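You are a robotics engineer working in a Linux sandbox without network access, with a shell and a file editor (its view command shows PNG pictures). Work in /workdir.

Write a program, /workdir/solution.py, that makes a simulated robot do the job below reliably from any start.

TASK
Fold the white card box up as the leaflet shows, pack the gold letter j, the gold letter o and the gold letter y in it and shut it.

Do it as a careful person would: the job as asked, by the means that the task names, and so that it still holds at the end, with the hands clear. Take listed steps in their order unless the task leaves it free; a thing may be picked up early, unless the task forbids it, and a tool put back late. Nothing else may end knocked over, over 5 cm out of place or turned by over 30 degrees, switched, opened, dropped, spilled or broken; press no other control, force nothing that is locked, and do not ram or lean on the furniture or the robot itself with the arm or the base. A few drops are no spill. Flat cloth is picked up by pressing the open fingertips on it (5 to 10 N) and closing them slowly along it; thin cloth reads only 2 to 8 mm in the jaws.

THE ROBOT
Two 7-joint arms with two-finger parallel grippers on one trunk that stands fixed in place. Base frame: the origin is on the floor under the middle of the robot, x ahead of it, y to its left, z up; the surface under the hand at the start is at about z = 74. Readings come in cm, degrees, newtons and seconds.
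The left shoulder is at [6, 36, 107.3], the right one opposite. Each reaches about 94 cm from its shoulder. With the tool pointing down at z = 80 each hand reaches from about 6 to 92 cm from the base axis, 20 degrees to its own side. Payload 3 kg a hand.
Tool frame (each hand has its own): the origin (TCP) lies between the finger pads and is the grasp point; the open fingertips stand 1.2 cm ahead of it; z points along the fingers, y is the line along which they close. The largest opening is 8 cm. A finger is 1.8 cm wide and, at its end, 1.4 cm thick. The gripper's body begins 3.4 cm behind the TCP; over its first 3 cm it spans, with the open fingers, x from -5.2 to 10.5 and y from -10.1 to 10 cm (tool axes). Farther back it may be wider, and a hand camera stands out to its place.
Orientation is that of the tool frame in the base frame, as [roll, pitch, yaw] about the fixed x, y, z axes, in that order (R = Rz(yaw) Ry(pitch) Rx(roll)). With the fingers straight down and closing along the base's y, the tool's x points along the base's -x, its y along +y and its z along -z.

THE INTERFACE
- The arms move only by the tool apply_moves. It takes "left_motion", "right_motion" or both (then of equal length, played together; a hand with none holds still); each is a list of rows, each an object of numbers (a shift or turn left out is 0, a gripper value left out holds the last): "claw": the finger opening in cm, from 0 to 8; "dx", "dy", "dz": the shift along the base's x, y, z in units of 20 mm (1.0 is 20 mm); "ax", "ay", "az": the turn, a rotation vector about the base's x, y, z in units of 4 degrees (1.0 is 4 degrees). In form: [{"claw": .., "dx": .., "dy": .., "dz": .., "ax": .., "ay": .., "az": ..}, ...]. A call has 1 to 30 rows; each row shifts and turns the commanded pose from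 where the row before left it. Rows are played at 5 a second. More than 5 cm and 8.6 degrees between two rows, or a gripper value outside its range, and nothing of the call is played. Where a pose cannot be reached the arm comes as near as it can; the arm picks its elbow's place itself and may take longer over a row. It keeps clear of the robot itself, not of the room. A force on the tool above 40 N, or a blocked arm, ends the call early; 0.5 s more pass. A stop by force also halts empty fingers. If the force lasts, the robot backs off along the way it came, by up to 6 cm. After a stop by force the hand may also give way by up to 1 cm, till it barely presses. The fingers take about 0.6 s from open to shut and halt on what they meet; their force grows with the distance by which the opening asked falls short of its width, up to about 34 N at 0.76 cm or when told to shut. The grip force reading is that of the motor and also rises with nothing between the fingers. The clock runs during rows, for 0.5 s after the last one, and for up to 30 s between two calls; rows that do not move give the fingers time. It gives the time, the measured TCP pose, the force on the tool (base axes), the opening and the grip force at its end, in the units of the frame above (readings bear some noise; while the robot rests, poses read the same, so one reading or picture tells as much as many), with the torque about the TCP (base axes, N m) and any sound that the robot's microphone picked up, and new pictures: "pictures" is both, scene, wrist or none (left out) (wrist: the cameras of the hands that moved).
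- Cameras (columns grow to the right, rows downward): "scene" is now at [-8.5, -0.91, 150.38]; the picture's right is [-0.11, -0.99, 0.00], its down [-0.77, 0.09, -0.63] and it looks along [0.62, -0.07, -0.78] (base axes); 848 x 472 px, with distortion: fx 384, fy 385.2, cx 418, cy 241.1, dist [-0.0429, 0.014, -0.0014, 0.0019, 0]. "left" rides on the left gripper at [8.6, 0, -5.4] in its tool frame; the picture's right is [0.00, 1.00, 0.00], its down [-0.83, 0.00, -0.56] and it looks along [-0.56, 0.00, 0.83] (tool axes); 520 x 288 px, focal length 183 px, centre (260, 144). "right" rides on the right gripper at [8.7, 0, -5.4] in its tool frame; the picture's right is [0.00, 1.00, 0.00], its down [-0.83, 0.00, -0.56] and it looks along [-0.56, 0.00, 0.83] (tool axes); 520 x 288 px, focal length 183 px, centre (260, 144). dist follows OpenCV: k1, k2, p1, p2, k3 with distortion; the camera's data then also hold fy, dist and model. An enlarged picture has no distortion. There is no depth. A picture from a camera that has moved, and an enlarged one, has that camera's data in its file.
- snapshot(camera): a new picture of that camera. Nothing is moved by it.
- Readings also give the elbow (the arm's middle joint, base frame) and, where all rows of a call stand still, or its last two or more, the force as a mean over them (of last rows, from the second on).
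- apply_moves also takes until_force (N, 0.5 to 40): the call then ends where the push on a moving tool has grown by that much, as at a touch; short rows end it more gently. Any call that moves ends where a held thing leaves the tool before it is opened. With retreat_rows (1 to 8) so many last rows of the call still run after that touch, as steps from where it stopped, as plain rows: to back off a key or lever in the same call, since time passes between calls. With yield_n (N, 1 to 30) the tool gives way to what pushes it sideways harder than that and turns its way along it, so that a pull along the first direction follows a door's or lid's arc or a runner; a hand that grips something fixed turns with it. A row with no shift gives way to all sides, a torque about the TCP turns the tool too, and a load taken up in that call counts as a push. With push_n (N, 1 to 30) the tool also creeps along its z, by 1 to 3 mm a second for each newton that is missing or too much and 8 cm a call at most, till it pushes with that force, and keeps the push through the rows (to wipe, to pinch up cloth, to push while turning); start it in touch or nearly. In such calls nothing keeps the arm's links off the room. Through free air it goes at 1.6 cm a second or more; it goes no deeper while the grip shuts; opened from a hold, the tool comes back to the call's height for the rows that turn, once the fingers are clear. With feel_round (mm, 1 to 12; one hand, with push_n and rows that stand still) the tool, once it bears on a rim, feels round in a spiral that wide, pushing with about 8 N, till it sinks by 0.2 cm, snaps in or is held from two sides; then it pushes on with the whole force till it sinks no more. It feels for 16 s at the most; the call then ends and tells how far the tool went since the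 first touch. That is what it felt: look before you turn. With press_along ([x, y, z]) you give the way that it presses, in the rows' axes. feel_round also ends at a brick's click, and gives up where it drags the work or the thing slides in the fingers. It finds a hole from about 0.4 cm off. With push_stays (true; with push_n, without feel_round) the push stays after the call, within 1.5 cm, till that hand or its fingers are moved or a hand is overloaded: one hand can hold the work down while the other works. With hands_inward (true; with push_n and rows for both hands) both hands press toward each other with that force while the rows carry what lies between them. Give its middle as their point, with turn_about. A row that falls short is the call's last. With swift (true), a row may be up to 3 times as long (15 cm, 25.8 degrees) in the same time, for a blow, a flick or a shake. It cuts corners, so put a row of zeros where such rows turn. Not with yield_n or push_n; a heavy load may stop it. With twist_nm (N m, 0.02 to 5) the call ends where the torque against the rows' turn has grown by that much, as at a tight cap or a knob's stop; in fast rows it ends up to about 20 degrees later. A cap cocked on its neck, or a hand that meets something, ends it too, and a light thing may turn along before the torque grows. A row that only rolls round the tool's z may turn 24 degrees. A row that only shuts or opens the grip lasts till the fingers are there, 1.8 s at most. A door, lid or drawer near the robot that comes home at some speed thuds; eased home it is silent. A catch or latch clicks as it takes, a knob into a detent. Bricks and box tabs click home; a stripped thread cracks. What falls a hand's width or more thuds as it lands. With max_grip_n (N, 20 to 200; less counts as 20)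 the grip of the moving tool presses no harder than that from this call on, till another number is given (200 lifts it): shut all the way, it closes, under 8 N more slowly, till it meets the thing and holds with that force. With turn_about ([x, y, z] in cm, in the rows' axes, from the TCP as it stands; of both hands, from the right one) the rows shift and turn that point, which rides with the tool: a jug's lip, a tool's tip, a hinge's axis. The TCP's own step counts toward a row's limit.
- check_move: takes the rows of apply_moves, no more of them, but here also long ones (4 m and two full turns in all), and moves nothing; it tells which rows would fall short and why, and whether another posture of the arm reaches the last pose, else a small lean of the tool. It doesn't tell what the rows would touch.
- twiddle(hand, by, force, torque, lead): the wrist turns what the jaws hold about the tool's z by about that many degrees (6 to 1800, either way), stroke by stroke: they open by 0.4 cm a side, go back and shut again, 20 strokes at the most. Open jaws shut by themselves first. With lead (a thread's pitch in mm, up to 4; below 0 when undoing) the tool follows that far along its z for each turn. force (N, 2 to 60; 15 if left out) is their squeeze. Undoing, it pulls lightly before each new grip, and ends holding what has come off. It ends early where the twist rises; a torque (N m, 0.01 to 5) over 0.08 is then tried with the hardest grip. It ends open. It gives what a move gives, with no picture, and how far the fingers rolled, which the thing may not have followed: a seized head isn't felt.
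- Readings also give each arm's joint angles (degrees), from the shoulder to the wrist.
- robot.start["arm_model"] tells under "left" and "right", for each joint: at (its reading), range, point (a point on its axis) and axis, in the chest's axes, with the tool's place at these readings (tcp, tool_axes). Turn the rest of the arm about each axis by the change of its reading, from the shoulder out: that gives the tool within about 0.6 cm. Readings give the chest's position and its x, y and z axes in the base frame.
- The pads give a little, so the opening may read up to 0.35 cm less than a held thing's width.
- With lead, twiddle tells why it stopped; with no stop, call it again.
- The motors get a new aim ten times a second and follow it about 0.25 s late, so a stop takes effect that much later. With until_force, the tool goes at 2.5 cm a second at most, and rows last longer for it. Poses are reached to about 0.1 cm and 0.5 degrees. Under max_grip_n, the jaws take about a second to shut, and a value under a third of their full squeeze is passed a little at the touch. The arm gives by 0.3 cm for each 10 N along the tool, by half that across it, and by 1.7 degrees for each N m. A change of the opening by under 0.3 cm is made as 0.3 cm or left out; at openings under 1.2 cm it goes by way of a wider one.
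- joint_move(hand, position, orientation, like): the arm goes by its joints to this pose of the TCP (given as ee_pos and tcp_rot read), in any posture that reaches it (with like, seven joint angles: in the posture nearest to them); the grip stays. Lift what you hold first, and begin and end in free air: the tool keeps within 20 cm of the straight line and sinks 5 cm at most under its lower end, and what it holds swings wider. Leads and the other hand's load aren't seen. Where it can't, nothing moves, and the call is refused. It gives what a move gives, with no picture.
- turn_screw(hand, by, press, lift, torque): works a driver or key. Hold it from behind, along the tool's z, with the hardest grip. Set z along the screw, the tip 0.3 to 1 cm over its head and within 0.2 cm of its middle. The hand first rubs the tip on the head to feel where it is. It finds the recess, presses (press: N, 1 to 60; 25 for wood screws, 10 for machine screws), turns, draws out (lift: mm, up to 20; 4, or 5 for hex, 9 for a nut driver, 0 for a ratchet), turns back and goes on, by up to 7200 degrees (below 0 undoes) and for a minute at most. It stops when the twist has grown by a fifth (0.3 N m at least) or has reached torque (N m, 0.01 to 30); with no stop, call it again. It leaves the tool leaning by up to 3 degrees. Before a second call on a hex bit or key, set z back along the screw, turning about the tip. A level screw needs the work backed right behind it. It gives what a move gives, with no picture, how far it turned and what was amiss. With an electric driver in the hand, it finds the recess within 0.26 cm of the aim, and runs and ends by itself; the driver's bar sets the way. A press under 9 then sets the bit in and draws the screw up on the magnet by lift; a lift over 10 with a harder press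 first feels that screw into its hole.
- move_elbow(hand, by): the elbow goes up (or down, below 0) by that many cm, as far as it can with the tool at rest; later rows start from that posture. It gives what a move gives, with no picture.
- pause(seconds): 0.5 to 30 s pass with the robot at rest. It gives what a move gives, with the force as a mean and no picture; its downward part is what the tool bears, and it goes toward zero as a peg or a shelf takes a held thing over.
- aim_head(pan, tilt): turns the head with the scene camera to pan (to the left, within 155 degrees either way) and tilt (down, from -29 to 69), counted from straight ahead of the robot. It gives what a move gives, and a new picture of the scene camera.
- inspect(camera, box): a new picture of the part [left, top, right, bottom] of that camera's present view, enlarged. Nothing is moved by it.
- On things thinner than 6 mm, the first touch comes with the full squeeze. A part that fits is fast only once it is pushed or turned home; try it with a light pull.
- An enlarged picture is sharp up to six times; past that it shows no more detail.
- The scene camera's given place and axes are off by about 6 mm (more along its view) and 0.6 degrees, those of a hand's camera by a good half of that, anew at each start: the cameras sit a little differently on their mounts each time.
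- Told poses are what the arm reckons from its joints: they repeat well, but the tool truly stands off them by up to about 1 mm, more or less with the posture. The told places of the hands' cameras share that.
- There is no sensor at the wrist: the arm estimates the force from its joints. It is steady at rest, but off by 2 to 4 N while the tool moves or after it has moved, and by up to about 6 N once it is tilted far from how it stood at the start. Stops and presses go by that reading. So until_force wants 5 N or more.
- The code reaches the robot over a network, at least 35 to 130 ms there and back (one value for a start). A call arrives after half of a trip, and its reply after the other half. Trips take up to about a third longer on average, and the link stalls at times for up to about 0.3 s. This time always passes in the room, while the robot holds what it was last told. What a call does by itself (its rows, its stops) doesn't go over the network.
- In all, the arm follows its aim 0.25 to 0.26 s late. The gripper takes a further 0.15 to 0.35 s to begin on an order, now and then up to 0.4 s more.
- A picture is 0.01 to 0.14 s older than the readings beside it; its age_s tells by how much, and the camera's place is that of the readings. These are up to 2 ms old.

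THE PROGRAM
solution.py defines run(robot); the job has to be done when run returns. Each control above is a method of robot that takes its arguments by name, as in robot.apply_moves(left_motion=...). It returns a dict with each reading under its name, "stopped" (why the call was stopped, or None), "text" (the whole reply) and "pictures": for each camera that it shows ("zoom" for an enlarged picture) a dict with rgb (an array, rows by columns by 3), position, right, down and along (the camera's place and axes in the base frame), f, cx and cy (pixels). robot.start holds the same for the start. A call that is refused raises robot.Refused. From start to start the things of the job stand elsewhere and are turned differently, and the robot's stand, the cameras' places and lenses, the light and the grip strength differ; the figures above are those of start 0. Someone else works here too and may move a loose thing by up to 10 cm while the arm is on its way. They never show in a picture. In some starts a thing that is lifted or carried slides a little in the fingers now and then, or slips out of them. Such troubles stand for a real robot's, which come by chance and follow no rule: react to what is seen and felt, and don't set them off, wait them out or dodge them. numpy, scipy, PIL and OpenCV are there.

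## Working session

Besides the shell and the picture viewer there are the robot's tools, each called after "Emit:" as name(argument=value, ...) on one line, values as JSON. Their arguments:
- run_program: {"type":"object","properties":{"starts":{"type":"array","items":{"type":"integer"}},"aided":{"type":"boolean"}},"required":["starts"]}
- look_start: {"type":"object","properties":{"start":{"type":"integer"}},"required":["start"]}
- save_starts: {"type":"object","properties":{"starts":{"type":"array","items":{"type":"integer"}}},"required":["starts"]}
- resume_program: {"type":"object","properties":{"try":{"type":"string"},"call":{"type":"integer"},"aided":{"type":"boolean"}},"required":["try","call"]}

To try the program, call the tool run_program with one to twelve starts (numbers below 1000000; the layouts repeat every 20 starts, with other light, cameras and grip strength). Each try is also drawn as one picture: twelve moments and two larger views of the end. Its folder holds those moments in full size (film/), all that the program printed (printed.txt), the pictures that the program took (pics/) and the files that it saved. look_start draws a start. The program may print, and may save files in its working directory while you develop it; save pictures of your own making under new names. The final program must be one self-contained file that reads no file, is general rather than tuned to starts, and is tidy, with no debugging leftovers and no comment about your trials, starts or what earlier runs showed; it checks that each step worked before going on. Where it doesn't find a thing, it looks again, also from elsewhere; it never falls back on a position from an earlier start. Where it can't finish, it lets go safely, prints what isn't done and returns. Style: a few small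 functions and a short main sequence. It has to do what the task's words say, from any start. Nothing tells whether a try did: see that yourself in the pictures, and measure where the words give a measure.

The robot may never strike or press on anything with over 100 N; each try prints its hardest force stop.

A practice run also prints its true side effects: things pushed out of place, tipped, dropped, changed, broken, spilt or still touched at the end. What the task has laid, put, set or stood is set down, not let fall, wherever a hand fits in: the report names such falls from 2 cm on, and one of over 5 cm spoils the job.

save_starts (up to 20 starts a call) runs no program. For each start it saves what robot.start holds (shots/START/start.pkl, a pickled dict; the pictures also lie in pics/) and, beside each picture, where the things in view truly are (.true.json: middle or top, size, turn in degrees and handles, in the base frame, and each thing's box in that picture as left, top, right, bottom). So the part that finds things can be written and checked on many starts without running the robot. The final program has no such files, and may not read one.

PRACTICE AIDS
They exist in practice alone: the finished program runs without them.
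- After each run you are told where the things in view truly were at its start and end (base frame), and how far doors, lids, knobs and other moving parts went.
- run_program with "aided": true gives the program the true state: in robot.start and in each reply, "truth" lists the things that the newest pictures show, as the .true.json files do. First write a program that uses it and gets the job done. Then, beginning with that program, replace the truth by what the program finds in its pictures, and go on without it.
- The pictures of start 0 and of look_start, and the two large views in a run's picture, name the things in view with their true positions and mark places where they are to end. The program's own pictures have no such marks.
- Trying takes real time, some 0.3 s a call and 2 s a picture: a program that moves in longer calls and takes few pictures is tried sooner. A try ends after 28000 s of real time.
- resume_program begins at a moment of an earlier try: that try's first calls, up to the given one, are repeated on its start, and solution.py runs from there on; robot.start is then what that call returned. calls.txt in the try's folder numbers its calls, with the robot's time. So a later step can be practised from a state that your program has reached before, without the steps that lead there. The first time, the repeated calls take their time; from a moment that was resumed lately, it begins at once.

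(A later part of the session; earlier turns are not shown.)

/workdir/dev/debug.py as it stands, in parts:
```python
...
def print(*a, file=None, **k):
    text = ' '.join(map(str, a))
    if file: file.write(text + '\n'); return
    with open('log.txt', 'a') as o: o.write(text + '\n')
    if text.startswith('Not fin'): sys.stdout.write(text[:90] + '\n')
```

View /tmp/m217.png

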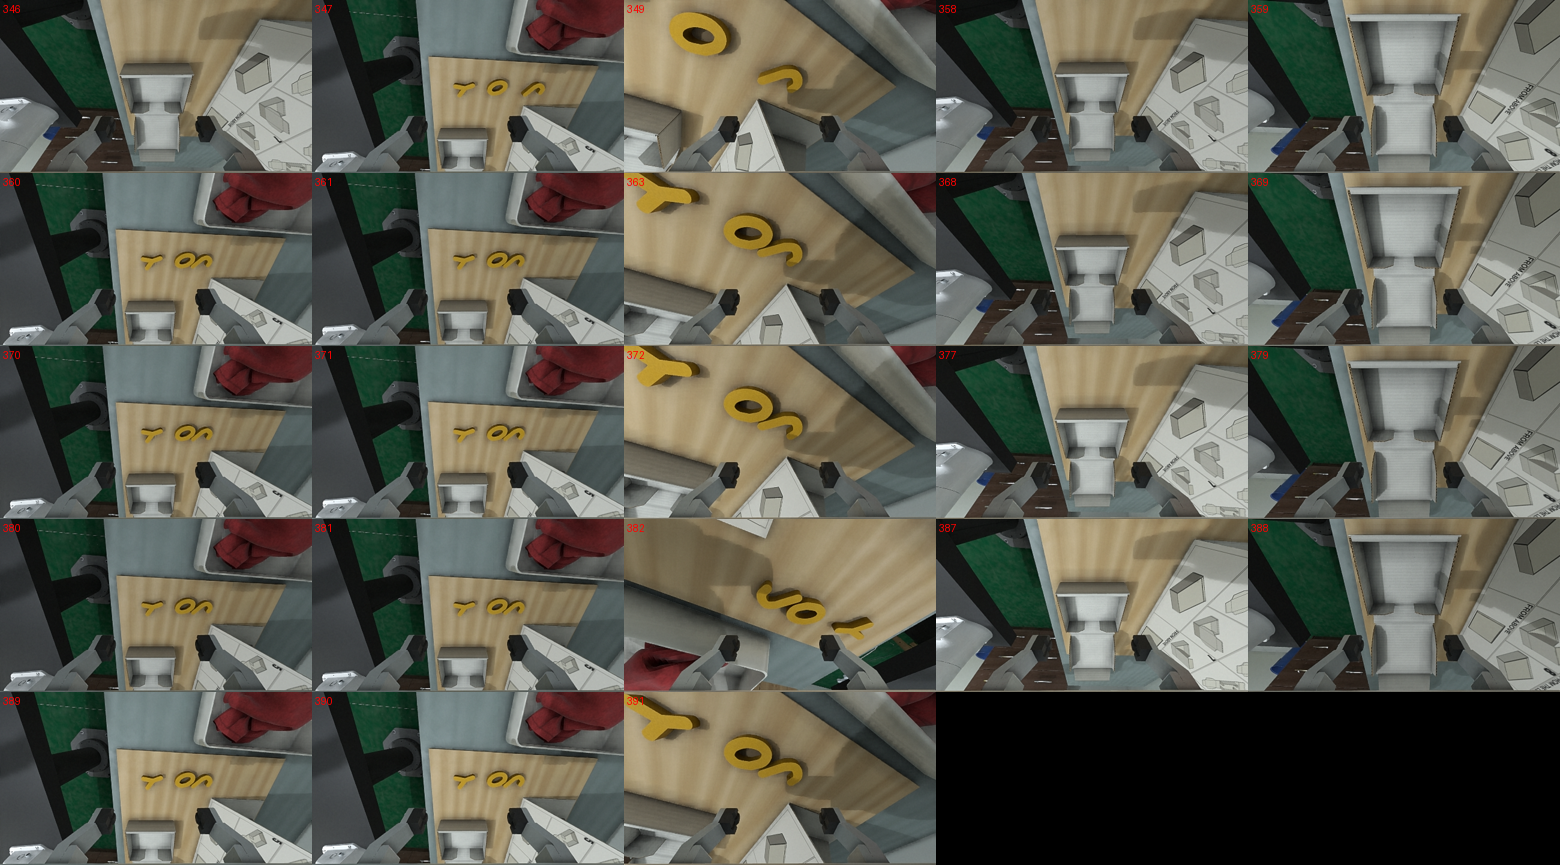

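```bash
cd /workdir && grep -n "^TRIES" solution.py; sed -n '1000,1102p;1179,1265p' solution.py
```

```text
21:TRIES = 4
OVER_BOARD = [(2, 32, 26, -12), (-10, 30, 26, -10), (8, 18, 26, -20)]
OVER_BOX = [(0, 0, 20, 0)]
HAND_OUTLINE = np.array([(x, y, 0) for x in (-2.5, 2.5) for y in (-10.2, -5, 5, 10.2)]
                        + [(-5.2, -3, 0), (-5.2, 3, 0), (10.8, -1.4, 0), (10.8, 1.4, 0)])


def gold_map(bench, view):
    """Where, in plan, the picture is gold both at a letter's foot and at its top."""
    gold = True
    for height in (0, LETTER_HEIGHT):
        _, green, blue = view.plan(bench.shape, PLAN_U, PLAN_V, height) / bench.white[:, None, None]
        gold = gold & (blue < 0.57 * green)
    return gold


def white_map(bench, view):
    """Where, in plan, white things stand (the box, the leaflet and the like) or nothing can be seen."""
    red, green, _ = view.plan(bench.shape, PLAN_U, PLAN_V, 0) / bench.white[:, None, None]
    tint = cv2.blur(np.nan_to_num(np.log(red / green)), (5, 5))
    return cv2.morphologyEx(np.uint8((tint > -0.05) & (tint < 0.11)), cv2.MORPH_OPEN, np.ones((13, 13))) > 0


def clearance(occupied):
    """A function that gives the least distance of points from the occupied cells; below 0 within them."""
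    outside, inside = (cv2.distanceTransform(np.uint8(mask), cv2.DIST_L2, 3) for mask in (~occupied, occupied))
    distance = (np.minimum(outside, 100) - inside) * PLAN_CELL
    return lambda points: map_coordinates(distance, ((points[:, :2] - [PLAN_U[0], PLAN_V[0]]) / PLAN_CELL).T,
                                          order=1, mode='nearest').min()


def letter_mask(name, centre, yaw, size, width):
    """A picture of this size in which the letter, drawn with strokes of this width, lies at centre (row, column)."""
    mask = np.zeros(size, np.uint8)
    for stroke in LETTERS[name].strokes:
        line = np.array(stroke) @ turn(Z, yaw).as_matrix()[1::-1, :2].T / PLAN_CELL + centre[::-1]
        cv2.polylines(mask, [np.int32(16 * line)], False, 1, round(width / PLAN_CELL), shift=4)
    return mask


def match_letter(gold, name):
    """The score, cell and yaw at which the letter's shape covers most gold and least gold lies along it."""
    radius = int(4.8 / PLAN_CELL)
    column, row, width, height = cv2.boundingRect(cv2.erode(np.uint8(gold), np.ones((5, 5))))
    area = np.pad(np.float32(gold), radius)[row:row + height + 2 * radius + 1, column:column + width + 2 * radius + 1]
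    results = []
    for yaw in range(0, 360, 3):
        shape, halo = (letter_mask(name, (radius, radius), yaw, (2 * radius + 1,) * 2, w) for w in (STROKE, STROKE + 1.6))
        pattern = np.float32((2.0 * shape - halo) / shape.sum())
        _, score, _, (right, down) = cv2.minMaxLoc(cv2.matchTemplate(area, pattern, cv2.TM_CCORR))
        results.append((score, (row + down, column + right), yaw))
    return max(results)


def find_letter(bench, view, name):
    """The letter's (u, v, yaw), or None. The o and then the y are sought first and struck out, as the j fits into them."""
    gold = gold_map(bench, view)
    for other in 'oyj':
        score, cell, yaw = match_letter(gold, other)
        if other == name:
            return (PLAN_U[cell[0]], PLAN_V[cell[1]], yaw) if score > 0.6 else None
        if score > 0.6:
            gold = gold & (letter_mask(other, cell, yaw, gold.shape, STROKE + 0.5) == 0)


def grasp_pose(spot, grasp, flip, height):
    """The hand on a letter that lies at spot, with its fingertips at this height and a little open."""
    u, v, yaw = spot
    x, y, direction, width = grasp
    return tips_at(np.array([u, v, height]) + turn(Z, yaw).apply([x, y, 0]),
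                   facing(yaw + direction + 90 + flip), min(width + 1.6, 8))


def hand_yaw(pose):
    """The left hand's yaw, counted within the range through which its wrist can roll."""
    x, y, _ = pose.facing.apply(-X)
    return (np.degrees(np.arctan2(y, x)) + 305) % 360 - 305


def choose_grasp(bench, name, spot, view, tried):
    """The (grasp, flip) that leaves the most room round the fingers and the hand; narrow and untried ones first."""
    from_gold, from_white = clearance(gold_map(bench, view)), clearance(white_map(bench, view))

    def merit(choice):
        pose = grasp_pose(spot, *choice, 0)
        fingers = [(x, s * (pose.claw / 2 + y), 0) for x in (-FINGER_HALF, FINGER_HALF)
                   for y in (0, FINGER_THICK) for s in (-1, 1)]
        return (min(from_white(pose.at + pose.facing.apply(HAND_OUTLINE)), 3)
                + 10 * min(from_gold(pose.at + pose.facing.apply(fingers)), 0.3)
                - 0.2 * max(abs(hand_yaw(pose) + 120) - 120, 0) - 0.002 * abs(hand_yaw(pose) + 90)
                - 0.2 * choice[0][3] - 1.5 * tried.count(choice))

    return max(((grasp, flip) for grasp in LETTERS[name].grasps for flip in (0, 180)), key=merit)


def halfway(point, start, end):
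    """An upright pose at a point, through which the left wrist rolls the right way from start to end."""
    return Pose(np.array(point, float), facing((hand_yaw(start) + hand_yaw(end)) / 2))


def leaning(bench, pose):
    """The pose, with the wrist leaning toward the left shoulder where the arm cannot reach it upright."""
    return pose.turned(turn(np.cross(Z, toward_shoulder(bench, pose.at, 78.3)), 3.3), pose.at)

def pack(bench, name):
    """Puts a letter in the box, and tries again until the camera sees it lie there."""
    tried = []
    for _ in range(2 * TRIES):
        spot, view = seek_letter(bench, name, OVER_BOARD)
        tried.append(choose_grasp(bench, name, spot, view, tried))
        try:
            carry_letter(bench, name, *pick_letter(bench, name, spot, *tried[-1]))
            set_down(bench.left)
        except Trouble as trouble:
            print(f'While packing the letter {name}: {trouble}')
            set_down(bench.left)
            bench.look(OPEN_LID)
        (u, v, _), _ = seek_letter(bench, name, OVER_BOX + OVER_BOARD)
        if abs(u) < SIDE_U - 1.5 and abs(v) < WALL_V - 1.5:
            return
    raise Trouble(f'could not pack the letter {name}')


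# ---------------------------------------------------------------- the job

def fold(bench, action, angles, slack, *args, also=()):
    """Repeats an action until the cameras see its hinges at these angles, short by slack at most."""
    what = action.__name__.replace('_', ' ')
    for _ in range(TRIES):
        try:
            action(bench, *args)
        except Trouble as trouble:
            print(f'While trying to {what}: {trouble}')
            bench.let_go()
        bench.look(*also, angles)
        if bench.angle(*angles) >= sum(angles.values()) - slack:
            return
    raise Trouble(f'could not {what}')


def fold_walls(bench):
    pull_closer(bench)
    bench.look()
    for side in (FAR, NEAR):
        fold(bench, lift_side, {('side', side): 28}, 9, side)
    for side in (NEAR, FAR):
        fold(bench, stand_side, {('side', side): 85}, 7, side)
    for side in (NEAR, FAR):
        for end in (FRONT, BACK):
            fold(bench, fold_ear, {('ear', side, end): 88}, 9, side, end)
    fold(bench, lift_inner_wall, {'front': 0, 'rim': 28, 'inner': 5}, 12)
    fold(bench, raise_front_wall, RAISED_FRONT, 30)
    fold(bench, lock_front_wall, LOCKED_FRONT, 40)


def fold_lid(bench):
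    move_box(bench, yaw_for_wing(bench, FAR))
    yaw = bench.shape['yaw']
    fold(bench, raise_lid, OPEN_LID, 14)
    for side in (FAR, NEAR):
        move_box(bench, yaw_for_wing(bench, side))
        fold(bench, fold_wing, {('wing', side): 54}, 15, side, also=[OPEN_LID])
    move_box(bench, min(yaw, bench.shape['yaw']))
    fold(bench, fold_flap, {'flap': 63}, 18, also=[OPEN_LID])
    for side in (FAR, NEAR):
        fold(bench, crease_wing, {('wing', side): 87}, 8, side, also=[OPEN_LID])
    fold(bench, tighten_front_wall, LOCKED_FRONT, 40)
    fold(bench, raise_folded_lid, OPEN_LID, 14)


def pack_letters(bench):
    move_box(bench, bench.shape['yaw'], toward_shoulder(bench, np.zeros(3), 73))
    for name in LETTERS:
        pack(bench, name)


def shut_box(bench):
    bench.look(OPEN_LID)
    fold(bench, shut_lid, {'back': 88, 'lid': 94}, 7, also=[OPEN_LID])


def run(robot):
    bench = Bench(robot)
    steps = [Bench.survey, fold_walls, fold_lid, pack_letters, shut_box]
    try:
        while steps:
            steps[0](bench)
            del steps[0]
    except (Trouble, robot.Refused) as trouble:
        print(f'Not finished: {trouble}. Not done:', ', '.join(step.__name__.replace('_', ' ') for step in steps))
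        bench.let_go()
```

```bash
cd /workdir && python3 - <<'E'
import glob,re
from PIL import Image,ImageDraw
d='runs/088_start217/pics'
n=lambda f:int(re.findall(r'(\d+)_\w+\.png',f)[0])
L=[f for f in sorted(glob.glob(d+'/*_left.png'),key=n) if 391<=n(f)]
print([n(f) for f in L])
L=L[:25]
W=Image.new('RGB',(5*312,((len(L)+4)//5)*173))
for i,f in enumerate(L):
    W.paste(Image.open(f).resize((312,173)),((i%5)*312,(i//5)*173))
    ImageDraw.Draw(W).text(((i%5)*312+3,(i//5)*173+3),str(n(f)),fill=(255,0,0))
W.save('/tmp/m217b.png')
E
```

```text
[391, 397, 398, 399, 400, 401, 411, 412, 413, 414, 415, 425, 426, 428, 438, 439, 440, 450, 451, 472, 476]
```

View /tmp/m217b.png

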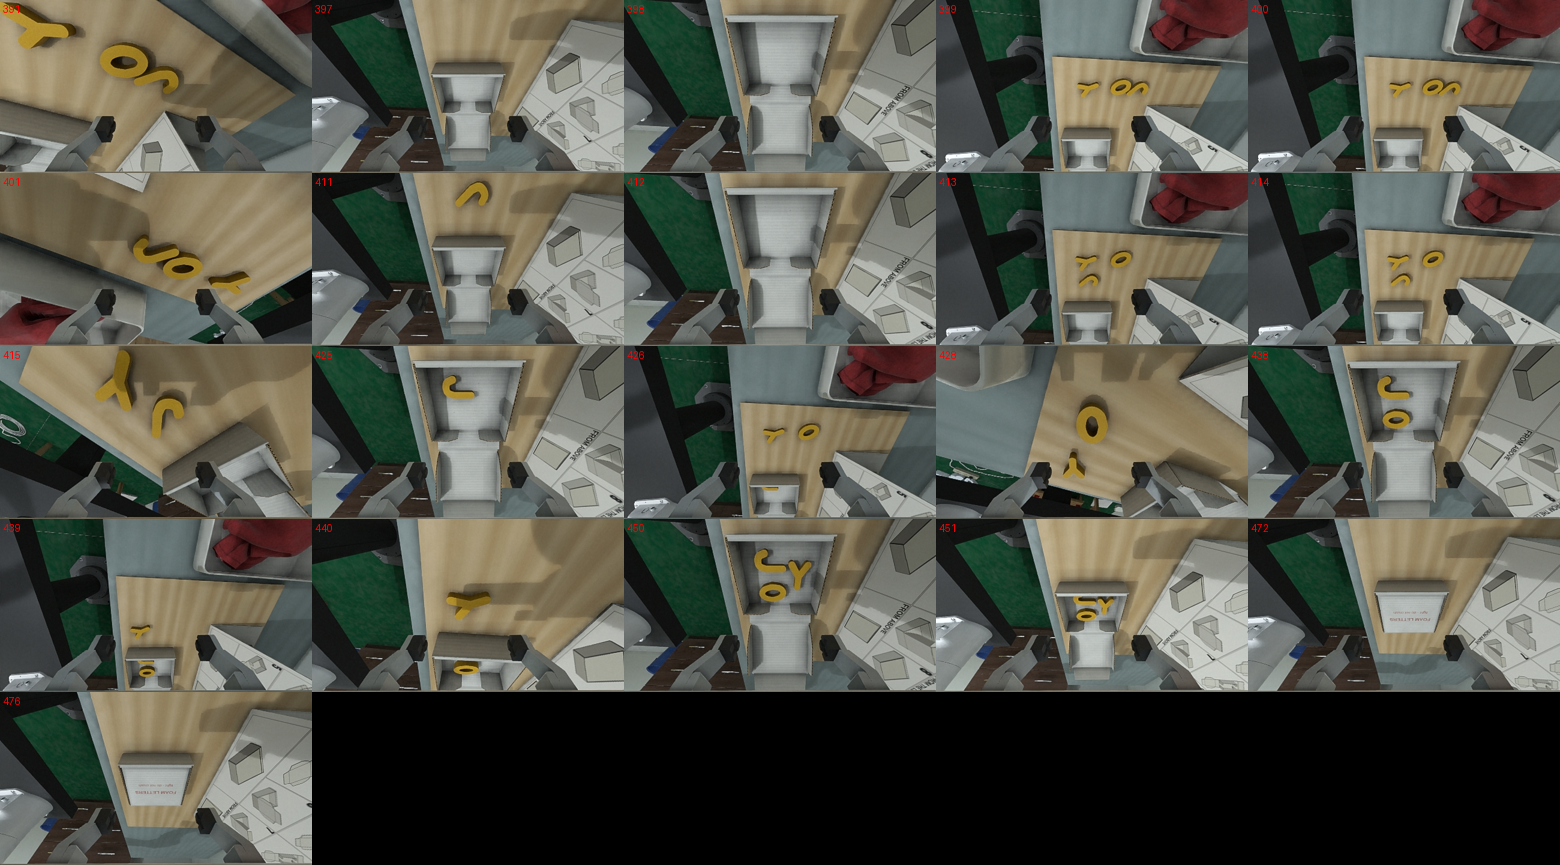

